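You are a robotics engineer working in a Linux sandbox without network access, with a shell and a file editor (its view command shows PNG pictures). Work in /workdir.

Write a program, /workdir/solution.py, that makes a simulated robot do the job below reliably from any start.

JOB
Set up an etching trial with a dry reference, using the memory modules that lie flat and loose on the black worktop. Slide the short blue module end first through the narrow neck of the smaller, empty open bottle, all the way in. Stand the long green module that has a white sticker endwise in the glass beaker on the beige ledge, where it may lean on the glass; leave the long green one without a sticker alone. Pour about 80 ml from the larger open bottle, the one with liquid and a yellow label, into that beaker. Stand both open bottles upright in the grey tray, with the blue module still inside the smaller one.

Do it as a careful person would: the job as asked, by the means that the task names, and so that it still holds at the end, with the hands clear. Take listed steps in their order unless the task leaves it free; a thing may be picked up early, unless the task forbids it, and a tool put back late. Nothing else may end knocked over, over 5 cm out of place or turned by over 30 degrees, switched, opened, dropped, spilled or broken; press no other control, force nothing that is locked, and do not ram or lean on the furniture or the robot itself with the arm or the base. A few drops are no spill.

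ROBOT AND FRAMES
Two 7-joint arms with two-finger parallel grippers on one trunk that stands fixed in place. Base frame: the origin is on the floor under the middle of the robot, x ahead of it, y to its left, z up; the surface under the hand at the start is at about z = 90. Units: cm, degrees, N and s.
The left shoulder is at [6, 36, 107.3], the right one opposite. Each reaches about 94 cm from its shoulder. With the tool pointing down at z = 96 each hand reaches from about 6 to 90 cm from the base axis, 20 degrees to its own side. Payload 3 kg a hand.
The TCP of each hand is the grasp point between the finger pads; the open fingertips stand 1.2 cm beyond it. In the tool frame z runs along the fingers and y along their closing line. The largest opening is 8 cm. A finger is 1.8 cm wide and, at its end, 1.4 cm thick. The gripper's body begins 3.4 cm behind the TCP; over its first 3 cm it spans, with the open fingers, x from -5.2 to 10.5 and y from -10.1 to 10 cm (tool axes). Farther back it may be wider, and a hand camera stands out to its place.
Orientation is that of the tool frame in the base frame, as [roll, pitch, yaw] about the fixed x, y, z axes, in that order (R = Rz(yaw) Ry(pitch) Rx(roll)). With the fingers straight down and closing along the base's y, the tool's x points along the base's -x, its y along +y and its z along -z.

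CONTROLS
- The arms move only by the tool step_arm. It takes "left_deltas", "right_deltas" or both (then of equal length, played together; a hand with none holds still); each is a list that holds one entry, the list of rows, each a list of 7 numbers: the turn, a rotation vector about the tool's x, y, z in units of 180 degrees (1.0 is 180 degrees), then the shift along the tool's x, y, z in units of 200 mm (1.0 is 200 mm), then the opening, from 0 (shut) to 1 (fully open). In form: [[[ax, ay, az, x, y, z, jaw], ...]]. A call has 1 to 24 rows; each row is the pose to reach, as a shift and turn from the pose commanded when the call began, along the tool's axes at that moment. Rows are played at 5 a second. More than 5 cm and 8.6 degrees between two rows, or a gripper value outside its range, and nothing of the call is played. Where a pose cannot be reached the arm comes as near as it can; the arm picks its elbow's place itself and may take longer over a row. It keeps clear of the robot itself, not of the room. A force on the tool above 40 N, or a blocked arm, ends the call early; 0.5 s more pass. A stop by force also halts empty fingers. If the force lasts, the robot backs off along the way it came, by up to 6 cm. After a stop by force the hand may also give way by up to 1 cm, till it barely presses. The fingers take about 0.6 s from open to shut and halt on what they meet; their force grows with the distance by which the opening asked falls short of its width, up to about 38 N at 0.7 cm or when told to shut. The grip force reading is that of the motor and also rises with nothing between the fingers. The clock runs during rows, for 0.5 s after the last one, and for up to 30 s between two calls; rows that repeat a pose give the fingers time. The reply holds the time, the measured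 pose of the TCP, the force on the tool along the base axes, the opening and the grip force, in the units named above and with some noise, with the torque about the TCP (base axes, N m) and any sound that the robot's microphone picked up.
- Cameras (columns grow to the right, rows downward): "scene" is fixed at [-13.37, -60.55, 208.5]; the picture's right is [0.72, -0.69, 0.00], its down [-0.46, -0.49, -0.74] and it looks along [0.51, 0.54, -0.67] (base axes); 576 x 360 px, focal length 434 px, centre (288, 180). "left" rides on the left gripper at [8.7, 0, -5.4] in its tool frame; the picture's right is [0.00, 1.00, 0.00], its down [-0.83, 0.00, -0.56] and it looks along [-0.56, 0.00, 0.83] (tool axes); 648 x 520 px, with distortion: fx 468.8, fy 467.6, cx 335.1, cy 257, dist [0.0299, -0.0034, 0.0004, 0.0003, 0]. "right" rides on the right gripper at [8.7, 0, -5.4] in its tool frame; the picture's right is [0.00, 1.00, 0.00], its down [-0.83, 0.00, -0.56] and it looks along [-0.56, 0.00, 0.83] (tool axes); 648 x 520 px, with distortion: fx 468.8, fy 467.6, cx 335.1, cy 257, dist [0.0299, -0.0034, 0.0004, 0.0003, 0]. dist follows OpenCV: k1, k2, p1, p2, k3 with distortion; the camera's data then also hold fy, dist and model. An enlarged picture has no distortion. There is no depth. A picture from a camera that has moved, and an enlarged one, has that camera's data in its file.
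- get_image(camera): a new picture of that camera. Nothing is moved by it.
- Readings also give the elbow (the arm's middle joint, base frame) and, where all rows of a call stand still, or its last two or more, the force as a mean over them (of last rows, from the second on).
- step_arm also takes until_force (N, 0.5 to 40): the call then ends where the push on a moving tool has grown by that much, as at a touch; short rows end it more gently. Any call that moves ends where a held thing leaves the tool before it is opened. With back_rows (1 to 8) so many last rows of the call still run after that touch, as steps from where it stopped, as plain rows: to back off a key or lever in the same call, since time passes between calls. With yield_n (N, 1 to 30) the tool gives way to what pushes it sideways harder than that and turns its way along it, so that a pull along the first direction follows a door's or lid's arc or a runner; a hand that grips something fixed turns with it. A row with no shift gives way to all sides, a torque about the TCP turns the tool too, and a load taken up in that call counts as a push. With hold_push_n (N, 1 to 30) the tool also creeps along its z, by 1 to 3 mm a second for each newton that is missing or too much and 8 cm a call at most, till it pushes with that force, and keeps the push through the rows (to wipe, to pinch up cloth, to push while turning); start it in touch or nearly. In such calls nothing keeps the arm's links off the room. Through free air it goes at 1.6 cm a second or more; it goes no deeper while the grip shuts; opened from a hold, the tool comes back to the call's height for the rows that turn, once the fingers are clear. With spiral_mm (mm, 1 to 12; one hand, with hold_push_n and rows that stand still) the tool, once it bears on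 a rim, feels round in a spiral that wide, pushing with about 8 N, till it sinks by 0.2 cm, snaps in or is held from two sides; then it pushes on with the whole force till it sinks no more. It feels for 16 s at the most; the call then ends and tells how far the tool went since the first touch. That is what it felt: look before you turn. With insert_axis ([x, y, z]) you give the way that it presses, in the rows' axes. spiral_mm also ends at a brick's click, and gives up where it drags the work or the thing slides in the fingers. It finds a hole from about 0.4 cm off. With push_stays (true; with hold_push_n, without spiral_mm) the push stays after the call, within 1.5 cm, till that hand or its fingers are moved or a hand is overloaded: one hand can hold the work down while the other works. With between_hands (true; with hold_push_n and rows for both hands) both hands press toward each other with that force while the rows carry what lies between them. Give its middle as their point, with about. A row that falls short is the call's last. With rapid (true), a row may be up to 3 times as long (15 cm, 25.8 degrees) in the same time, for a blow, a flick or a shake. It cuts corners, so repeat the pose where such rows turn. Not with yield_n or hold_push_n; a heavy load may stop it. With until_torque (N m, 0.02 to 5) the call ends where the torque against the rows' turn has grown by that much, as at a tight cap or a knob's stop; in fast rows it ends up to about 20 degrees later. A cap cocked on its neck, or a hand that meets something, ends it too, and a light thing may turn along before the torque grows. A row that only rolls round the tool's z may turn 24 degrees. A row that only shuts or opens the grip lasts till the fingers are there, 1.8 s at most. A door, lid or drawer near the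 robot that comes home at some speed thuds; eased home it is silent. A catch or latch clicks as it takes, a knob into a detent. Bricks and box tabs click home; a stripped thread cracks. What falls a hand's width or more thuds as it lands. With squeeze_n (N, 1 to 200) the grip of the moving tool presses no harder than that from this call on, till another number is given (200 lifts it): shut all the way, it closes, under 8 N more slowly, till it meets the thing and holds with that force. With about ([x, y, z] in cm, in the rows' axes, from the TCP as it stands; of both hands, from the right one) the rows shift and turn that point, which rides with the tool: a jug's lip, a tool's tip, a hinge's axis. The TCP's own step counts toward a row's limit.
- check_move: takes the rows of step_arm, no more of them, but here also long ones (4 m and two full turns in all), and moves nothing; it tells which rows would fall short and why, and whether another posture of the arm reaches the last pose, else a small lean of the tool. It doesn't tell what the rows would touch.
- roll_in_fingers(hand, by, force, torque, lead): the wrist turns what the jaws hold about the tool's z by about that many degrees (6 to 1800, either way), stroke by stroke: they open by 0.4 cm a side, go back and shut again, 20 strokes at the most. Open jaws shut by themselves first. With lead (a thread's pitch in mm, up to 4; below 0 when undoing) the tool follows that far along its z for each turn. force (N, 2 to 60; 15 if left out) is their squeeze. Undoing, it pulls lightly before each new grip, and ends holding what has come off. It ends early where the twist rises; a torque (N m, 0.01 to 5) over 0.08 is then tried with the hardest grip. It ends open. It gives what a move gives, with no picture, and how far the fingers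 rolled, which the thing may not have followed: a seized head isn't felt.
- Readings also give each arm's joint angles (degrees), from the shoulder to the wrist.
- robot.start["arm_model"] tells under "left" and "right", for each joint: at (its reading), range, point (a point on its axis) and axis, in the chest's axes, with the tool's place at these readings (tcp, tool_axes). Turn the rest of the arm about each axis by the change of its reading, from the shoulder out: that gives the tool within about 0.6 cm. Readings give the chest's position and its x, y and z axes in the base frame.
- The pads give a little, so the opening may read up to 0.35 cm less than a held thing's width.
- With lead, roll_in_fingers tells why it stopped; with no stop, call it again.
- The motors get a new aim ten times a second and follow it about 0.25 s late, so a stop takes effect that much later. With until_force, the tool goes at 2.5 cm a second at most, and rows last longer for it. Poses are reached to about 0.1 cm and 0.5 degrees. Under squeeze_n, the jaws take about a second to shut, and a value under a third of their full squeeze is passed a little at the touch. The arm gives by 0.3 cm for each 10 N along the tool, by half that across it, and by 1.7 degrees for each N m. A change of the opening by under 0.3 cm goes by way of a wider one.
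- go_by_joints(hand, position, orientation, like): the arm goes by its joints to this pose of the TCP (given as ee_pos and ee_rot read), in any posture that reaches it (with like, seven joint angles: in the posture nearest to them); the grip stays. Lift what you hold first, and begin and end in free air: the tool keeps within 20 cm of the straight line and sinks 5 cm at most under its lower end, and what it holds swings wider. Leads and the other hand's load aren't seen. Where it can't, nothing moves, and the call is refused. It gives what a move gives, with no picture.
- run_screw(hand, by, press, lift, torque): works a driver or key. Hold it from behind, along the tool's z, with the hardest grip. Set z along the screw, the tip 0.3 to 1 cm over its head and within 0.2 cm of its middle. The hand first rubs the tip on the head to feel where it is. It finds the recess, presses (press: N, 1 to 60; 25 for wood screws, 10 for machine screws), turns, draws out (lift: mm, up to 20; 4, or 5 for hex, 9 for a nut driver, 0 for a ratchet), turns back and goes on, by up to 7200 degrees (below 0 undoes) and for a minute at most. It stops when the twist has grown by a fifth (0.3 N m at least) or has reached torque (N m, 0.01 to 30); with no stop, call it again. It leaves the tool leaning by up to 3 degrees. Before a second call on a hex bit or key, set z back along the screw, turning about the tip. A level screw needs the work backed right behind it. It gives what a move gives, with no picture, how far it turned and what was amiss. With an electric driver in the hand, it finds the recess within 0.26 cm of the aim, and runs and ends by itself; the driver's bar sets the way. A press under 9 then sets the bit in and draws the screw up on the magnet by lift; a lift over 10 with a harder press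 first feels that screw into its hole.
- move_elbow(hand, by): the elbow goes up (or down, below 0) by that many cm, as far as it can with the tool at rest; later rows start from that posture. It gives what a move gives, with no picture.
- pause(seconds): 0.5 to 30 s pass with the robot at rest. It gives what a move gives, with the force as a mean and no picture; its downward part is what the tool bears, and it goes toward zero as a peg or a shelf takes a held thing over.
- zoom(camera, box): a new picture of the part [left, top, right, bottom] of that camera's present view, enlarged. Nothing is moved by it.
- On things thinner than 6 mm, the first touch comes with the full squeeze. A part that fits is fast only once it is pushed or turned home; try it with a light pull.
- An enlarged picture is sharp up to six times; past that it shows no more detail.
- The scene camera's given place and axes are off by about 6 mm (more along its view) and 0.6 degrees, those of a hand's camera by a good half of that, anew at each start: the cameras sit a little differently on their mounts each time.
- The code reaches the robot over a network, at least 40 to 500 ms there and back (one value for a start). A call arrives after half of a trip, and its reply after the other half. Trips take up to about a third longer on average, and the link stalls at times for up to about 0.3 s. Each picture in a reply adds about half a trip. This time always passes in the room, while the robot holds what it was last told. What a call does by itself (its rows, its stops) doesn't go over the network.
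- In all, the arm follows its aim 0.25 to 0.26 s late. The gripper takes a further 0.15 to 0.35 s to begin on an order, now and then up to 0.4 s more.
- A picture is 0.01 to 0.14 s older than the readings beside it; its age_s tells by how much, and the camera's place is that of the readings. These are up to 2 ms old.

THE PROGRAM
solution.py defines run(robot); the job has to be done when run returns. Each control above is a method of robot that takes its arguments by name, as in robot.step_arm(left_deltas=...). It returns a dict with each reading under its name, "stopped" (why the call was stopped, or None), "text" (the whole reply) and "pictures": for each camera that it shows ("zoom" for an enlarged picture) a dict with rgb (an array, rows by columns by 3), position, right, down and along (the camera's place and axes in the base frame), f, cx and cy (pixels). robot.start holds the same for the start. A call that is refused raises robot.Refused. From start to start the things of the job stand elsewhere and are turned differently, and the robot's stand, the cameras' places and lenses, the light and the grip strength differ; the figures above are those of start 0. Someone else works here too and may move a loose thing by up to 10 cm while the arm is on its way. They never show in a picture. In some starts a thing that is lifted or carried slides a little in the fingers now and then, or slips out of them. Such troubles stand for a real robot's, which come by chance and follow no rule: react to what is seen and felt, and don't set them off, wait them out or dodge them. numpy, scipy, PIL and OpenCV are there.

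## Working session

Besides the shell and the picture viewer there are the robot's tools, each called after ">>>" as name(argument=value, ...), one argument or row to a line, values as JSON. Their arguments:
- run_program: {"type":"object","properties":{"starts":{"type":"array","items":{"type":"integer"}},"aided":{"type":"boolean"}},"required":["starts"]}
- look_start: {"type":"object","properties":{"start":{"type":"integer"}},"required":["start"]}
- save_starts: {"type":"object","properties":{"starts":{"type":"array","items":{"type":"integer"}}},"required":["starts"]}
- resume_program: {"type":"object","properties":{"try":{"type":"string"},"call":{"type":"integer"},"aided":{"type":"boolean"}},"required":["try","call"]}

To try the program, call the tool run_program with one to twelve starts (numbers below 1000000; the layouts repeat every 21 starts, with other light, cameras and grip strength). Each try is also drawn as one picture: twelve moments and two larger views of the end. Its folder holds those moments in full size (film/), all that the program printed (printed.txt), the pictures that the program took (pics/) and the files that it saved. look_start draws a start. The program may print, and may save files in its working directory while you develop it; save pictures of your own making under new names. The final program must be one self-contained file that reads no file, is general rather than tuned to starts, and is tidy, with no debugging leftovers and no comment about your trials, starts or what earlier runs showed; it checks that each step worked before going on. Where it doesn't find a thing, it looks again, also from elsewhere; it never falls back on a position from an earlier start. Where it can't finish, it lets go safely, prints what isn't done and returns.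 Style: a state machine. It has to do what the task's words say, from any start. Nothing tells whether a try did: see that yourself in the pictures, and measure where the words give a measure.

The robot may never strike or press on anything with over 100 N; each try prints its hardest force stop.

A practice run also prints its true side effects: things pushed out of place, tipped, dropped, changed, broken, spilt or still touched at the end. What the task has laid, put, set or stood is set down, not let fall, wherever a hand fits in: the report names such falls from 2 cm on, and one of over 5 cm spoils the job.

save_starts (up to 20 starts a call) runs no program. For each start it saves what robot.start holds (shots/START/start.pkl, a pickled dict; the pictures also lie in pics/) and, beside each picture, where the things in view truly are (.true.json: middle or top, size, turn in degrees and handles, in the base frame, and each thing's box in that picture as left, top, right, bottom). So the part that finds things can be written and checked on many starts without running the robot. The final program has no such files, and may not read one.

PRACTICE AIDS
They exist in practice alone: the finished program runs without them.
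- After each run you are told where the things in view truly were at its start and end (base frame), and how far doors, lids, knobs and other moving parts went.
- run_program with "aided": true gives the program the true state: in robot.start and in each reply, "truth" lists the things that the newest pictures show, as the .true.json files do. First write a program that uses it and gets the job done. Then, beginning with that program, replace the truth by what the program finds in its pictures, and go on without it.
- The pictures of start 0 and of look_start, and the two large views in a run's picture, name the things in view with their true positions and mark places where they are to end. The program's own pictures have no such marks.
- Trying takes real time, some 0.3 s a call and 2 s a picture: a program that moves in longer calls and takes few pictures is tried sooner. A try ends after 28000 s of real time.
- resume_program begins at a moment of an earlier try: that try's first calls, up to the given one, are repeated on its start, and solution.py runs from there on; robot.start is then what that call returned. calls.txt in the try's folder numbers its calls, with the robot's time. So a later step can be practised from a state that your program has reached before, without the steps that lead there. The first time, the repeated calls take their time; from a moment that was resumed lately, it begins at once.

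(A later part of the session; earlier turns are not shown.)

```bash
cd /workdir; cat src/d_eye.py
```

```text
# ---------------------------------------------------------------- pictures

class View:
    """One picture of a hand camera, with the camera's true pose and what the robot itself hides."""

    def __init__(self, picture, camera, hiding=(), arm=None):
        self.rgb, self.arm = picture["rgb"], arm
        self.camera, self.position = camera, camera[:3, 3]
        self.focal = np.array([picture["f"], picture.get("fy", picture["f"])])
        self.centre = np.array([picture["cx"], picture["cy"]]) - 0.5
        self.distortion = picture.get("dist", np.zeros(5))
        self.blurred = {}
        self.free_depth = np.full(self.rgb.shape[:2], FAR, np.float32)
        for *centre, radius in sorted(hiding, key=lambda ball: -self.depth(ball[:3])):
            depth = self.depth(centre)
            if depth > max(radius, 0.7 * np.linalg.norm(centre - self.position)):
                cv2.circle(self.free_depth, self.project(centre).astype(int).tolist(),
                           int(radius * self.focal[0] / depth), float(depth), -1)

    def depth(self, points):
        return (points - self.position) @ self.camera[:3, 2]

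    def project(self, points):
        local = (points - self.position) @ self.camera[:3, :3]
        x, y = np.moveaxis(np.clip(local[..., :2] / np.maximum(local[..., 2:], 0.1), -1, 1), -1, 0)
        k1, k2, p1, p2, k3 = self.distortion
        r = x * x + y * y
        gain = 1 + r * (k1 + r * (k2 + r * k3))
        bent = x * gain + 2 * p1 * x * y + p2 * (r + 2 * x * x), y * gain + p1 * (r + 2 * y * y) + 2 * p2 * x * y
        return np.stack(bent, -1) * self.focal + self.centre

    def pixel_size(self, point):
        return np.linalg.norm(point - self.position) / self.focal[0]

    def levels(self, points, blur=0.6):
        """Log colour at a two-dimensional array of points; NaN where they are not seen."""
        blur = max(0.6, round(blur * 2) / 2)
        if blur not in self.blurred:
            self.blurred[blur] = np.log(cv2.GaussianBlur(self.rgb.astype(np.float32), (0, 0), blur) + 14)
        pixels = self.project(points).astype(np.float32)
        levels = cv2.remap(self.blurred[blur], pixels, None, cv2.INTER_LINEAR, borderMode=cv2.BORDER_REPLICATE)
        levels[cv2.remap(self.free_depth, pixels, None, cv2.INTER_NEAREST) < np.abs(self.depth(points))] = np.nan
        return levels


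def hiding_balls(arm):
    """The other arm with its load, and the arm's own fingers: what stands in its camera's way."""
    centres, radii = arm.other.chain.balls(arm.other.posture, arm.other.balls())
    fingers = [(x, side * (arm.opening / 2 + 0.7 + max(0, -z)), z)
               for x in (-0.4, 0.3) for side in (1, -1) for z in (0.6, 0, -0.8, -1.6)]
    return np.vstack([np.c_[centres[0], radii * 0.9], np.c_[apply(arm.T, fingers), np.full(len(fingers), 0.75)]])


def take_view(arm, point=None, radius=None):
    """A new picture of an arm's camera: all it sees or, enlarged, what lies within a radius of a point."""
    if point is None:
        picture = arm.robot.get_image(camera=arm.side)["pictures"][arm.side]
    else:
        whole = View(arm.lens, arm.T @ CAMERA_MOUNT @ arm.mount_error)
        size = np.array(whole.rgb.shape[1::-1])
        half = size * np.clip(radius / whole.pixel_size(point) / size[1], 1 / 12, 1 / 2)
        middle = np.clip(whole.project(point), half, size - half)
        box = np.r_[middle - half, middle + half].round().astype(int).tolist()
        picture = arm.robot.zoom(camera=arm.side, box=box)["pictures"]["zoom"]
    turn = Rotation.from_matrix(np.column_stack([picture[axis] for axis in ("right", "down", "along")]))
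    return View(picture, pose(turn.as_matrix(), picture["position"]) @ arm.mount_error, hiding_balls(arm), arm)


# ---------------------------------------------------------------- what things look like

RISE, STEP, DARK_LINE = range(3)   # brighter along the normal; a change either way; darker than both sides


class Pattern:
    """Points on a thing's edges, each with a tangent, a normal and a kind of edge."""

    def __init__(self, parts, width, contrast):
        rows = np.vstack(parts)
        self.points, self.tangents, self.normals = rows[:, 0:3], rows[:, 3:6], rows[:, 6:9]
        self.kinds = rows[:, 9].astype(int)
        self.width = width          # how far to either side of an edge its two colours are compared
        self.contrast = contrast    # the log contrast that counts as a clear edge


def line(start, end, normal, kind, spacing):
    count = max(1, round(np.linalg.norm(np.subtract(end, start)) / spacing))
    points = np.linspace(start, end, 2 * count + 1)[1::2]
    return np.c_[points, np.tile([*unit(np.subtract(end, start)), *normal, kind], (count, 1))]


def rectangle(xs, ys, z, kind, spacing, outwards=1, corner=0.0):
    sides = [line((x, ys[0] + corner, z), (x, ys[1] - corner, z), (sign * outwards, 0, 0), kind, spacing)
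             for x, sign in zip(xs, (-1, 1))]
    sides += [line((xs[0] + corner, y, z), (xs[1] - corner, y, z), (0, sign * outwards, 0), kind, spacing)
              for y, sign in zip(ys, (-1, 1))]
    return np.vstack(sides)


def ring(radius, z, count):
    return np.array([[*(heading(a) * radius + UP * z), *heading(a + 90), *heading(a), DARK_LINE]
                     for a in np.arange(count) * 360 / count])


def wall_rings(heights, radii):
    """The outside of a glass as a stack of rings."""
    return np.array([ring(np.interp(z, heights, radii), z, 60) for z in np.linspace(heights[0], heights[-1], 36)])


def inside(points, xs, ys):
    """How far points of a plane lie inside a rectangle."""
    return -box_distance(points[..., :2], np.array([xs[0], ys[0]]), np.array([xs[1], ys[1]]))


# The face of each module: its dark chips and white stickers, as ranges of x and y.
Face = namedtuple("Face", "chips stickers")
FACES = {
    "blue": Face([((x - 0.53, x + 0.53), ys) for x in (-2.45, -0.81, 0.9, 2.46) for ys in ((0.41, 1.13), (-0.78, -0.05))],
                 [((-1.46, 1.17), (-1.02, 0.61))]),
    "green": Face([((x - 0.51, x + 0.51), (-1.3, 0.88)) for x in (-5.5, -4.1, -2.7, -1.3, -0.05, 1.2, 2.6, 4.02, 5.44)],
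                  [((2.84, 5.58), (-1.02, 0.6)), ((-5.91, -5.31), (-1.1, 0.7))]),
    "plain": Face([((side * x - 0.5, side * x + 0.5), (-0.62, 0.52)) for x in (1.44, 2.81, 4.17, 5.55) for side in (1, -1)],
                  []),
}


def module_pattern(name):
    """The board's outline, its chips where no sticker covers them, and the stickers."""
    length, width, thickness = MODULES[name]
    edges = np.vstack([rectangle(*chip, thickness / 2, RISE, 0.8) for chip in FACES[name].chips])
    for sticker in FACES[name].stickers:
        edges = edges[inside(edges, *sticker) < -0.12]
    labels = [rectangle(*sticker, thickness / 2, RISE, 0.35, -1, 0.1) for sticker in FACES[name].stickers]
    outline = rectangle((-length / 2, length / 2), (-width / 2, width / 2), 0.04, STEP, 0.6)
    return Pattern([outline, edges, *labels], 0.07, 0.35)


def module_shades(name, points):
    """The log brightness of a module's face at points of its plane, above that of its chips."""
    shades = np.where(points[..., 1] > MODULES[name][1] / 2 - 0.35, 0.9, 0.55)
    for areas, shade in zip(FACES[name], (0, 1.1)):
        for area in areas:
            shades[inside(points, *area) > 0] = shade
    return shades


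def tray_pattern():
    """Both borders of the rim, at the two ends: the middle of a long side tells nothing of where along it lies."""
    x, y = TRAY[:2] / 2
    rows = np.vstack([rectangle((inset - x, x - inset), (inset - y, y - inset), TRAY[2], kind, 1.0, corner=1)
                      for inset, kind in ((0, STEP), (0.48, RISE))])
    return Pattern([rows[np.abs(rows[:, 0]) > 4.5]], 0.14, 0.2)


def finger_pattern():
    """The borders between the open white fingers and their black pads, in the camera's frame."""
    parts = []
    for side in (1, -1):
        tip, heel, back, end = np.array([(0.9, 4.925, 0.98), (0.9, 4.952, -0.62),
                                         (0.7, 4.795, -0.62), (-0.5, 4.795, -0.62)]) * (1, side, 1)
        parts += [line(tip, heel, (0, side, 0), RISE, 0.1), line(back, end, (0, side, 0), RISE, 0.15),
                  line(tip - (0, side * 0.6, 0), tip + (0, side * 0.4, 0), (0, 0, 1), STEP, 0.2)]
    rows = np.vstack(parts)
    to_camera = inverse(CAMERA_MOUNT)
    rows[:, :3] = apply(to_camera, rows[:, :3])
    rows[:, 3:9] = (rows[:, 3:9].reshape(-1, 3) @ to_camera[:3, :3].T).reshape(-1, 6)
    return Pattern([rows], 0.04, 0.4)


PATTERNS = {
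    "tray": tray_pattern(),
    "beaker": Pattern([ring(3.38, 9.5, 64)], 0.25, 0.25),
    "etchant": Pattern([ring(1.9, 13.7, 48)], 0.22, 0.25),
    "sample": Pattern([ring(1.9, 9.35, 48)], 0.22, 0.25),
    **{name: module_pattern(name) for name in MODULES},
}
WALLS = {
    "beaker": wall_rings((0.3, 9.5), (3.45, 3.45)),
    "etchant": wall_rings((0.6, 8.0, 8.8, 9.7, 10.6, 10.95, 11.2, 11.35, 13.7),
                          (3.55, 3.55, 3.4, 2.9, 2.1, 2.3, 2.3, 2.02, 2.02)),
    "sample": wall_rings((0.5, 4.9, 5.4, 5.9, 6.3, 6.6, 6.85, 7.0, 9.35),
                         (2.8, 2.8, 2.68, 2.35, 2.05, 2.3, 2.3, 2.02, 2.02)),
}


# ---------------------------------------------------------------- matching

Match = namedtuple("Match", "score pose")
FAINT = 0.25   # a change of log brightness, over a cm, that is too weak to tell of an edge


def mean_in_view(values):
    """The mean over the points that are seen; it is lowered if less than half of them are."""
    return np.nansum(values) / max(np.isfinite(values).sum(), len(values) / 2)


def edge_contrast(behind, middle, ahead, kind):
    """How strongly the three colours across an edge show that kind of edge."""
    if kind == DARK_LINE:
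        contrast = np.minimum(ahead, behind) - middle
    else:
        contrast = ahead - behind if kind == RISE else np.abs(ahead - behind)
    return np.maximum(np.maximum(contrast[..., 0], contrast[..., 1]), contrast[..., 2])


def snap_edges(pattern, T, view, reach):
    """For each edge point the direction across it as the camera sees it, the way to the best edge, and its clearness."""
    across = np.cross(pattern.points - apply(inverse(T), view.position), pattern.tangents)
    across /= np.linalg.norm(across, axis=1, keepdims=True) * np.copysign(1, (across * pattern.normals).sum(1))[:, None]
    points, ways = apply(T, pattern.points)[:, None], (across @ T[:3, :3].T)[:, None]
    pixel = view.pixel_size(points.mean((0, 1)))
    width = max(pattern.width, pixel * (2.2 if DARK_LINE in pattern.kinds else 1.2))
    offsets = np.linspace(-reach, reach, 21)
    behind, middle, ahead = (view.levels(points + (offsets + side)[:, None] * ways, 0.3 * width / pixel)
                             for side in (-width, 0, width))
    contrast = np.choose(pattern.kinds[:, None], [edge_contrast(behind, middle, ahead, kind) for kind in range(3)])
    best = (np.nan_to_num(contrast) * np.exp(-0.5 * (offsets / reach) ** 2)).argmax(1)
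    clearness = np.clip(contrast[np.arange(len(best)), best] / pattern.contrast, 0, 1)
    return across, offsets[best], clearness * (np.abs(offsets[best]) < reach)


def fit(pattern, start, view, spread, reaches):
    """Move a pattern onto the edges in a picture, in passes that each look so far for them.

    spread: how far the pose may be off along and about each of its own axes.
    """
    scale = np.array(spread) * np.repeat([1, np.pi / 180], 3)
    pixel = view.pixel_size(apply(start, pattern.points).mean(0))
    change, T = np.zeros(6), start
    for reach in reaches:
        across, offsets, clearness = snap_edges(pattern, T, view, reach)
        noise, step = max(pixel, reach / 4), np.zeros(6)
        rows, misses = np.c_[across, np.cross(pattern.points, across)] * scale / noise, offsets / noise
        for _ in range(4):
            trusted = rows.T * np.nan_to_num(clearness) / (1 + (misses - rows @ step) ** 2)
            step = np.linalg.solve(trusted @ rows + np.eye(6), trusted @ misses - change)
        change = change + step
        T = start @ pose(Rotation.from_rotvec((change * scale)[3:]).as_matrix(), (change * scale)[:3])
    return Match(mean_in_view(snap_edges(pattern, T, view, max(0.08, pixel))[2]), T)


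def runs_along(view, points, tangents):
    """How well the edges in a picture run along a line, given by points and tangents: 1 if all do, 0 by chance."""
    rays = points - view.position
    across = np.cross(rays, tangents)
    ways = [way / np.linalg.norm(way, axis=1, keepdims=True) for way in (across, np.cross(across, rays))]
    pixel = view.pixel_size(points.mean(0))
    cell = max(0.05, 0.7 * pixel)
    patches = points[:, None] + np.einsum("pw,wnk->npk", list(product(range(-2, 3), repeat=2)), ways) * cell
    levels = view.levels(patches, 0.5 * cell / pixel).mean(2).reshape(-1, 5, 5)
    crosswise, lengthwise = ((np.diff(levels, axis=axis) ** 2).mean((1, 2)) / cell ** 2 for axis in (1, 2))
    return mean_in_view((crosswise - lengthwise) / (crosswise + lengthwise + FAINT ** 2))


def outline_score(name, view, T):
    """How well the outline of a standing glass shows."""
    eye, wall = view.position - T[:3, 3], WALLS[name]
    radii, heights = wall[:, 0, 0], wall[:, 0, 2]
    rays = wall[..., None, :3] - eye
    crossings = eye[:2] + rays[..., :2] * ((heights - eye[2]) / (rays[..., 2] + 1e-6))[..., None]
    outline = wall[(np.linalg.norm(crossings, axis=-1) > radii - 0.015).all(-1)]
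    return runs_along(view, outline[:, :3] + T[:3, 3], outline[:, 3:6])


def best_of(matches):
    return max(matches, key=lambda match: match.score, default=Match(0, None))


def plane_grid(low, high, cell, z):
    xs, ys = np.meshgrid(np.arange(low[0], high[0], cell), np.arange(low[1], high[1], cell), indexing="ij")
    return np.dstack([xs, ys, np.full(xs.shape, z)])


def peaks(scores, yaws, places, least):
    """Matches at the highest points of a stack of score maps, one map for each yaw."""
    best = scores.max(0)
    tops = np.argwhere((best == ndimage.maximum_filter(best, 5)) & (best > least))
    matches = [Match(best[i, j], pose(spin(UP, yaws[scores[:, i, j].argmax()]), places[i, j])) for i, j in tops]
    return sorted(matches, key=lambda match: -match.score)


def sweep_edges(name, view, low, high):
    """Try a standing thing's rim at every place between two corners, and at every yaw.

    What counts is whether edges run along the rim, however faint. The way they run is held
    as a complex number of twice the angle, so that it is the same for either order of colours.
    """
    pattern, cell = PATTERNS[name], 0.16
    yaws = range(0, 180, 4) if name == "tray" else [0]
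    margin = int(np.linalg.norm(pattern.points[:, :2], axis=1).max() / cell) + 2
    places = plane_grid(low - margin * cell, high + margin * cell, cell / 2, TABLE)
    rim = view.levels(places + UP * pattern.points[0, 2], cell / 4 / view.pixel_size(places.mean((0, 1))))
    dx, dy = np.nan_to_num(np.gradient(rim.mean(2), cell / 2))
    real, imaginary, power = (cv2.GaussianBlur(part, (0, 0), 1.1)[::2, ::2]
                              for part in (dx * dx - dy * dy, 2 * dx * dy, dx * dx + dy * dy + FAINT ** 2))
    scores = []
    for yaw in yaws:
        kernel = np.zeros((2 * margin + 1,) * 2, np.complex64)
        i, j, _ = np.round(pattern.points @ spin(UP, yaw).T / cell).astype(int).T + margin
        np.add.at(kernel, (i, j), np.exp(2j * np.radians(bearing(pattern.normals.T) + yaw)) / len(i))
        scores.append(cv2.matchTemplate(real / power, kernel.real.copy(), cv2.TM_CCORR)
                      + cv2.matchTemplate(imaginary / power, kernel.imag.copy(), cv2.TM_CCORR))
    return peaks(np.array(scores), yaws, places[::2, ::2][margin:-margin, margin:-margin], 0.25)


def sweep_face(name, view, low, high):
    """Correlate a flat module's face with the picture at every place between two corners, and at every yaw."""
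    cell, margin, yaws = 0.18, 39, range(0, 360, 5)
    length, width, thickness = MODULES[name]
    places = plane_grid(low - margin * cell, high + margin * cell, cell, TABLE + thickness / 2 + 0.1)
    levels = view.levels(places + UP * thickness / 2, 0.5 * cell / view.pixel_size(places.mean((0, 1)))).max(2)
    levels = np.nan_to_num(levels - 4.5)
    offsets = plane_grid((-margin * cell,) * 2, ((margin + 0.5) * cell,) * 2, cell, 0)
    scores = []
    for yaw in yaws:
        local = offsets @ spin(UP, yaw)
        mask = inside(local, (-length / 2, length / 2), (-width / 2, width / 2)) > 0.05
        template = np.zeros(mask.shape)
        shades = module_shades(name, local[mask])
        template[mask] = (shades - shades.mean()) / shades.std()
        mean, square, likeness = (cv2.matchTemplate(image, (kernel / mask.sum()).astype(np.float32), cv2.TM_CCORR)
                                  for image, kernel in ((levels, mask), (levels ** 2, mask), (levels, template)))
        scores.append(likeness / np.sqrt(square - mean ** 2 + 0.01))
    return peaks(np.array(scores), yaws, places[margin:-margin, margin:-margin], 0.3)


def sweep(name, view, low, high):
    return (sweep_face if name in MODULES else sweep_edges)(name, view, low, high)


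# ---------------------------------------------------------------- finding things

SURE = {"tray": 0.62, "beaker": 0.42, "etchant": 0.45, "sample": 0.42, "blue": 0.8, "green": 0.8, "plain": 0.75}
SURER = 0.1            # what a match has to have more where the thing was not expected
LIQUID_WHITENESS = 0.15
FARTHEST_MOVE = 11.0   # of a thing between two looks


def calibrate(arm):
    """Work out from the open fingers how the camera really sits on the hand."""
    picture = arm.robot.get_image(camera=arm.side)["pictures"][arm.side]
    view = View(picture, np.eye(4))
    match = best_of(fit(finger_pattern(), pose(position=(0, 0, z)), view, (0.3, 0.3, 0.5, 0.35, 0.35, 0.35),
                        (0.7, 0.4, 0.2, 0.1, 0.06)) for z in (-1, -0.5, 0, 0.5, 1))
    if match.score > 0.6:
        arm.lens, arm.mount_error = picture, inverse(match.pose)


def find_corner(views):
    """Where the bright ledge ends at the black worktop, and that at the white wall; None if not seen."""
    cell, low = 0.25, np.array([35.0, -85.0])
    ground = np.array([view.levels(plane_grid(low, (115, 45), cell, TABLE), 1.5)[..., 0] for view in views])

    def darkening(levels, least_length):
        drop = np.clip((levels[:, :-8] - levels[:, 8:]) / 0.7, -1, 1)
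        clear = np.nansum(drop, (0, 2)) / np.maximum(np.isfinite(drop).sum((0, 2)), least_length / cell)
        near = np.arange(len(clear))[max(0, clear.argmax() - 9):clear.argmax() + 10]
        return near[clear[near] >= 0.93 * clear.max()].mean() + 4 if clear.max() > 0.5 else None

    i = darkening(ground, 30)
    j = i and darkening(ground[:, int(i) + 8:int(i) + 72, :240].transpose(0, 2, 1), 8)
    return j and low + np.array([i, j]) * cell


def middle(name, T):
    """The middle of the face or rim by which a thing is found."""
    return apply(T, PATTERNS[name].points).mean(0)


def close_view(arm, name, T, margin=3.0):
    return take_view(arm, middle(name, T), np.linalg.norm(PATTERNS[name].points[:, :2], axis=1).max() + margin)


def settle(name, view, guess):
    """Fit a thing that stands or lies near a guessed pose."""
    spread = (1, 1, 0.15, 1, 1, 5) if name in MODULES else (1, 1, 0.04, 0, 0, 5 * (name == "tray"))
    return fit(PATTERNS[name], guess, view, spread, (0.3, 0.2, 0.15, 0.1))


def rim_score(name, view, T):
    return runs_along(view, apply(T, PATTERNS[name].points), PATTERNS[name].tangents @ T[:3, :3].T)


def refine(name, view, guess):
    """Fit a thing near a guessed pose, and judge the fit by all that should show of it."""
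    score, T = settle(name, view, guess)
    if name in GLASS:
        score = outline_score(name, view, T)
    return Match(score if name in MODULES else (score + rim_score(name, view, T)) / 2, T)


def is_other_glass(name, view, room, T):
    """Whether what looks like a rim lies in line with other glassware, which is full of such rings."""
    ray = np.linspace(view.position, 2 * middle(name, T) - view.position, 200)
    return name in GLASS and any(thing_distance(other, apply(inverse(place), ray[ray[:, 2] > TABLE])).min() < -0.5
                                 for other, place in room.things.items() if other in GLASS and other != name)


def match_near(name, view, room, known, reach=FARTHEST_MOVE):
    """The best fit of a thing that stands or lies within the reach of a known pose."""
    found = [shifted(T, UP * (known - T)[2, 3]) for _, T in sweep(name, view, known[:2, 3] - reach, known[:2, 3] + reach)]
    near = [T for T in found if gap(known, T)[0] < 2][:3]
    far = [T for T in found[:6] if gap(known, T)[0] >= 2 and not is_other_glass(name, view, room, T)][:3]
    score, T = best_of(refine(name, view, T) for T in [known] + near + far)
    if name == "tray" and T[:3, 0] @ known[:3, 0] < 0:   # its two ends look alike
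        T = T @ pose(spin(UP, 180))
    return Match(score, T)


def find_near(name, view, room):
    """The pose of a thing that has been seen before, or None."""
    known = room.things[name]
    score, T = match_near(name, view, room, known)
    print("  near %s %.2f" % (name, score), (T - known)[:3, 3])
    return T if score > SURE[name] + SURER * (gap(known, T)[0] > 1) else None


def find_neck(name, view, room):
    """The pose of a bottle close under the hand, of which little more than the rim is in view; or None."""
    fits = [settle(name, view, shifted(room.things[name], (x, y, 0))).pose for x, y in product((0, -0.6, 0.6), repeat=2)]
    score, T = best_of(Match(rim_score(name, view, T), T) for T in fits)
    print("  near neck %.2f" % score, (T - room.things[name])[:3, 3])
    return T if score > SURE[name] else None


def find(name, views, room):
    """The pose of a thing anywhere in the pictures, or None. Each new find is checked in an enlarged picture."""
    known = room.things.get(name)
    if known is not None:
        score, T = best_of(match_near(name, view, room, known) for view in views)
        print("  still %s %.2f %.2f" % (name, score, T is not None and gap(known, T)[0]))
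        if score > SURE[name] + SURER and gap(known, T)[0] < 0.7 and gap(known, T)[1] < 4:
            return known
    low, high = room.corner + (-LEDGE_DEPTH, 0), room.corner + (22, 100)
    found = [(refine(name, view, T), view) for view in views for _, T in sweep(name, view, low, high)[:12]
             if not is_other_glass(name, view, room, T)]
    for (likeness, guess), view in sorted(found, key=lambda entry: -entry[0].score)[:3]:
        if likeness > 0.8 * SURE[name]:
            score, T = match_near(name, close_view(view.arm, name, guess), room, guess, 2)
            print("  find %s %.2f %.2f" % (name, likeness, score), guess[:2, 3])
            if score > SURE[name] + SURER and (name not in BOTTLES or
                                               (whiteness(view, T[:3, 3]) > LIQUID_WHITENESS) == (name == "etchant")):
                return T
    return None


def whiteness(view, place):
    """How much whiter than its surroundings the inside of a bottle looks, as it does with the liquid in it."""
    around = np.array([heading(a) for a in range(0, 360, 10)])
    inner, outer = (np.nanmedian(view.levels(place + radii[:, None, None] * around + UP * z)[..., 2])
                    for radii, z in ((np.array([0.5, 1.2, 2.0]), 6), (np.array([6.0, 7.5, 9.0]), 3)))
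    return inner - outer


def follow_module(name, view, expected, pivot):
    """The pose of a module that may have slid along its length or swung about a point; None if not seen."""
    spread, reaches = (0.5, 0.2, 0.5, 2, 5, 3), (0.4, 0.25, 0.15, 0.1, 0.07)
    match = fit(PATTERNS[name], expected, view, spread, reaches)
    if match.score < 0.9:
        about = pose(position=apply(inverse(expected), pivot))
        starts = [expected @ about @ pose(spin((0, 1, 0), swing), (slide, 0, 0)) @ inverse(about)
                  for swing, slide in product(range(-24, 25, 6), np.arange(-1.5, 1.6, 0.5))]
        match = best_of(fit(PATTERNS[name], start, view, spread, reaches) for start in starts)
    print("  module %.2f" % match.score, (inverse(expected) @ match.pose)[:3, 3], np.degrees(rotation_between(np.eye(4), inverse(expected) @ match.pose)))
    return match.pose if match.score > 0.55 else None


def find_in_hand(arm, view):
    """The grip on a module as the hand's camera shows it."""
    arm.check_grip()
    T = follow_module(arm.grip.name, view, arm.T @ arm.grip.pose, arm.T[:3, 3])
    if T is None:
        raise Trouble(f"the {arm.grip.name} module is not seen in the fingers")
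    return Grip(arm.grip.name, inverse(arm.T) @ T)
```

```bash
cd /workdir; sed -n 1,300p src/e_job.py
```

```text
# ---------------------------------------------------------------- grasps and placings

BITE = {"blue": 0.7, "green": 1.1}   # from a module's end to where the fingers' lower corner meets it
MODULE_OPENING = 4.6
LEAN = 20                            # of the green module in the beaker


def camera_at(eye, target, roll):
    """The tool pose whose camera looks from the eye at the target."""
    along = unit(target - eye)
    return pose(spin(along, roll) @ axes(along, (0.01, 1, 0.01)), eye) @ inverse(CAMERA_MOUNT)


def view_options(arm, name, T, earlier=()):
    """Places, away from those of earlier views, where an arm's camera sees a thing past the other arm."""
    centres, radii = arm.other.occupied()
    points, options = apply(T, PATTERNS[name].points), []
    for towards, rise, distance in product(range(0, 360, 30), (35, 50, 65, 80), (36, 52, 68)):
        eye = points.mean(0) + slope(towards, rise) * distance
        rays = np.linspace(points[::6], eye, 20)[1:]
        hidden = (cdist(rays.reshape(-1, 3), centres) < radii).any(1).reshape(len(rays), -1).any(0).mean()
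        if (hidden < 0.6 and slope(towards, rise) @ T[:3, 2] > 0.5
                and all(np.linalg.norm(eye - view.position) > 18 for view in earlier)):
            cost = 8 * hidden + abs(rise - 65) / 20 + distance / 40
            options += [Option(cost, [camera_at(eye, points.mean(0), roll)]) for roll in range(0, 360, 90)]
    return options


def module_grasp(name, module, end, tilt):
    """Fingers on the long edges near one end of a flat module, tilted towards its free end."""
    free = 0 if end > 0 else 180
    rotation = axes(slope(free, tilt - 90), slope(free, tilt))
    corner = -heading(free) * (MODULES[name][0] / 2 - BITE[name]) - UP * 0.1
    return module @ pose(rotation, corner - rotation @ (-FINGER_HALF_WIDTH, 0, FINGER_TIP))


def crowding(room, grasp):
    """The cost of a grasp whose fingers would come down on the module that is to be left alone."""
    if "plain" not in room.things:
        return 0
    tips = [(-FINGER_HALF_WIDTH, side * y, FINGER_TIP) for side in (1, -1) for y in np.arange(1.6, 3.8, 0.5)]
    return 6 * (thing_distance("plain", apply(inverse(room.things["plain"]) @ grasp, tips)).min() < 0.5)


def end_down(grip, position, facing, lean=0):
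    """The tool pose that has a held module's free end at the position, pointing down."""
    end = -np.sign(inverse(grip.pose)[0, 3])
    free_end = grip.pose @ pose(np.diag([end, end, 1]), (end * MODULES[grip.name][0] / 2, 0, 0))
    return pose(axes(slope(facing, -lean), -UP), position) @ inverse(free_end)


def insertion_options(room, grip):
    """The camera is to look along the ledge, so that it sees the rim against a plain ground."""
    rim = room.place("sample") + UP * GLASS["sample"].height
    return [Option(2 * abs(heading(facing)[0]), [end_down(grip, rim + UP * h, facing) for h in (2.5, -4.7)], facing)
            for facing in range(0, 360, 15)]


def standing_options(room, grip, away):
    """The module is to lean about towards the heading given, away from the side that is poured from."""
    floor = room.place("beaker") + UP * GLASS_FLOOR
    options = []
    for facing, side in product(range(0, 360, 15), (1, -1)):
        towards = heading(facing) * side
        off = abs(wrap(bearing(towards) - away))
        if off <= 100:
            poses = [end_down(grip, floor + UP * 11, facing), end_down(grip, floor + UP * 4, facing),
                     end_down(grip, floor + UP * 0.7 - towards, facing, side * LEAN)]
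            options.append(Option((off / 50) ** 2, poses))
    return options


def bottle_grasps(name, bottle, to_pour):
    """Round the body from the side to pour, else round the neck from above."""
    glass, options = GLASS[name], []
    height, short, pitches = (7.0, 0.7, (20, 30, 12)) if to_pour else (glass.height - 1.0, 0, (90, 70, 50))
    for (rank, pitch), yaw in product(enumerate(pitches), range(0, 360, 15 if to_pour else 30)):
        grasp = pose(axes(slope(yaw, -pitch), slope(yaw, 90 - pitch)), bottle + UP * height - heading(yaw) * short)
        above = shifted(grasp, UP * (glass.height - height + 3))
        options.append(Option(rank * 0.7, [shifted(above, UP * 2 - heading(yaw) * 2), above, grasp]))
    return options


def pour_pose(grip, beaker, way, twist, tilt):
    """The tool pose that has the bottle tilted towards a heading, with its lip close over the beaker."""
    bottle, tilting = GLASS[grip.name], spin(heading(way + 90), tilt)
    tilts = (0, 30, 50, 70, 80)
    lip = (beaker + UP * np.interp(tilt, tilts, (16.2, 15.2, 14.2, 12.6, 12.0))
           - heading(way) * np.interp(tilt, tilts, (7.8, 4.8, 2.7, 1.2, 0.7)))
    foot = lip - tilting @ (heading(way) * bottle.neck + UP * bottle.height)
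    turn = spin(UP, way + twist - bearing(inverse(grip.pose)[:3, 2]))
    return pose(tilting @ turn, foot) @ inverse(grip.pose)


def pour_options(room, grip, tool):
    beaker, options = room.place("beaker"), []
    for turn, twist in product(range(-90, 91, 15), range(-90, 91, 30)):
        way = bearing(tool[:3, 2]) + turn - twist
        options.append(Option(abs(turn) / 90 + abs(twist) / 120,
                              [pour_pose(grip, beaker, way, twist, tilt) for tilt in (0, 30, 50, 70, 80, 90, 98)],
                              (way, twist)))
    return options


def setting_options(grip, tool, spots):
    """An upright bottle comes down on one of the spots, each given with its cost."""
    rotation = (tool @ grip.pose)[:3, :3]
    upright = spin(UP, bearing(rotation[:, 0]))
    options = []
    for (cost, spot), turn in product(spots, range(-150, 151, 15)):
        down = pose(spin(UP, turn) @ upright, spot) @ inverse(grip.pose)
        options.append(Option(cost + abs(turn) / 120, [shifted(down, UP * 5.2), shifted(down, UP * 2.2)]))
    return options


def tray_spots(room, name, arm):
    """A place at each end of the tray; the end on the arm's own side is the first choice."""
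    spots = [apply(room.things["tray"], (side * (7.4 - GLASS[name].radius), 0, 0.2)) for side in (1, -1)]
    spots.sort(key=lambda spot: np.linalg.norm(spot - arm.chain.shoulder) - np.linalg.norm(spot - arm.other.chain.shoulder))
    return list(zip((0, 1.5), spots))


def foot_of(name, module):
    """The middle of a module's lower end."""
    return min(apply(module, np.array([(1, 0, 0), (-1, 0, 0)]) * MODULES[name] / 2), key=lambda end: end[2])


def stands_in(room, name, module, glass):
    """Whether a module has its lower end on the floor of a glass."""
    foot = foot_of(name, module) - room.place(glass)
    return np.linalg.norm(foot[:2]) < GLASS[glass].radius and foot[2] < 2


def in_tray(room, name):
    local = apply(inverse(room.things["tray"]), room.place(name))
    return (np.abs(local[:2]) < TRAY[:2] / 2 - GLASS[name].radius).all()


# ---------------------------------------------------------------- the state machine

POUR_ML = 80
NEWTONS_PER_ML = 0.0098
ML_PER_DEGREE = 8.7   # what the large bottle gives for each degree of tilt, once it flows
TRIES = 6


class State(Enum):
    ORIENT = auto()
    SURVEY = auto()
    PICK_MODULE = auto()
    INSERT = auto()
    STAND = auto()
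    PICK_BOTTLE = auto()
    POUR = auto()
    STOW = auto()
    CHECK = auto()
    RECOVER = auto()
    GIVE_UP = auto()
    DONE = auto()


Step = namedtuple("Step", "words thing target pick use")
STEPS = (
    Step("the blue module into the small bottle", "blue", "sample", State.PICK_MODULE, State.INSERT),
    Step("the green module into the beaker", "green", "beaker", State.PICK_MODULE, State.STAND),
    Step(f"{POUR_ML} ml into the beaker", "etchant", "beaker", State.PICK_BOTTLE, State.POUR),
    Step("the large bottle into the tray", "etchant", "tray", State.PICK_BOTTLE, State.STOW),
    Step("the small bottle into the tray", "sample", "tray", State.PICK_BOTTLE, State.STOW),
)


class Job:
    """Each state is a method that does its part, checks it and returns the next state."""

    def __init__(self, robot):
        self.room = Room()
        self.left, self.right = self.arms = [Arm(robot, side, self.room) for side in ("left", "right")]
        self.left.other, self.right.other = self.right, self.left
        self.todo = list(STEPS)
        self.oriented = False
        self.troubles = Counter()
        self.bad_grasps = []   # from which no way led on
        self.full_weight = None
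        self.poured = 0.0

    def run(self):
        state = State.ORIENT
        while state is not State.DONE:
            try:
                state = getattr(self, state.name.lower())()
            except Trouble as trouble:
                print(f"{state.name}: {trouble}")
                self.troubles[len(self.todo)] += 1
                state = State.RECOVER if self.troubles[len(self.todo)] <= TRIES else State.GIVE_UP

    @property
    def step(self):
        return self.todo[0]

    @property
    def holder(self):
        return next((arm for arm in self.arms if arm.grip), None)

    def step_done(self):
        print(f"Done: {self.todo.pop(0).words}.")
        if not self.todo:
            return State.CHECK
        return self.step.use if self.holder else State.SURVEY

    # ---- looking

    def note(self, name, T):
        """Record where a thing is, and move the module in it along. Returns how far it has moved."""
        shift = T[:3, 3] - self.room.things.get(name, T)[:3, 3]
        if name == "beaker" and STEPS[1] not in self.todo:
            self.room.things["green"] = shifted(self.room.things["green"], shift)
        self.room.things[name] = T
        return shift

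    def look_again(self, name, view, finder=find_near):
        """Refine a thing's place from a new picture. Returns the correction, which has to be small."""
        known, T = self.room.things[name], finder(name, view, self.room)
        if T is None:
            raise Trouble(f"the {name} is not where it was")
        shift = self.note(name, T)
        if np.linalg.norm(shift) > 1.8 or (name not in GLASS and gap(known, T)[1] > 8):
            raise Trouble(f"the {name} has been moved")
        return shift

    def watch(self, arm, name):
        """Look again at a thing with the camera of an arm that has been aimed at it."""
        return self.look_again(name, close_view(arm, name, self.room.things[name], 5))

    def note_all(self, names, views):
        """Find things in the pictures, the easier ones first. Returns those that were not seen."""
        missing = []
        for name in sorted(names, key=list(PATTERNS).index):
            T = find(name, views, self.room)
            if T is None:
                missing.append(name)
            else:
                self.note(name, T)
        return missing

    def overview(self):
        """A picture from high over the ledge with each hand."""
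        x, y = self.room.corner
        inner_first = sorted(self.arms, key=lambda arm: arm.outwards * arm.T[1, 3])
        placed = [arm for arm in inner_first if self.hover(arm, x - 14, y + 44 + arm.outwards * 22)]
        return [take_view(arm) for arm in placed]

    def hover(self, arm, x, y):
        options = [Option(back / 5 + down / 5, [camera_at(np.array([x - back, y, TABLE + 58 - down]),
                                                          np.array([x, y, TABLE]), roll)])
                   for back, down, roll in product((0, 6, 12), (0, 6), (0, 180))]
        return arm.go(options) is not None

    def observe(self, arm):
        """Aim an arm's camera at the target that the other arm is about to go to."""
        if not arm.go(view_options(arm, self.step.target, self.room.things[self.step.target])):
            raise Trouble(f"there is no view of the {self.step.target}")

    def search(self, name):
        """Look for a thing from other places: where it was, then along the ledge and the worktop."""
        places = [self.room.corner + (dx, dy) for dx in ((8, -16) if name in MODULES else (-16, 8))
                  for dy in (40, 15, 65, 90)]
        if name in self.room.things:
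            places[:0] = [self.room.place(name)[:2]] * 2
        views = []
        for place in places:
            T = pose(position=(*place, TABLE))
            arm = self.holder.other if self.holder else self.by_distance(T[:3, 3])[0]
            if not self.holder:
                arm.other.park()
            if arm.go(view_options(arm, name, T, views)):
                views = [take_view(arm)]
                if not self.note_all([name], views):
                    return
        raise Trouble(f"the {name} was not found")

    def see_standing(self, arm):
        """See that the module just let go stands in its glass, from other places if need be."""
        name, glass = self.step.thing, self.step.target
        foot = foot_of(name, self.room.things[name])
        expected = shifted(self.room.things[name], UP * (TABLE + GLASS_FLOOR - foot[2]))
        views = [take_view(arm)]
        arm.rise()
        while True:
            T = follow_module(name, views[-1], expected, 1.45 * expected[:3, 3] - 0.45 * foot_of(name, expected))
            if T is not None and stands_in(self.room, name, T, glass):
                self.room.things[name] = T
                return
            if len(views) == 4 or not arm.go(view_options(arm, name, expected, views)):
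                raise Trouble(f"the {name} module is not seen standing in the {glass}")
            views.append(close_view(arm, name, expected))

    # ---- handling
```

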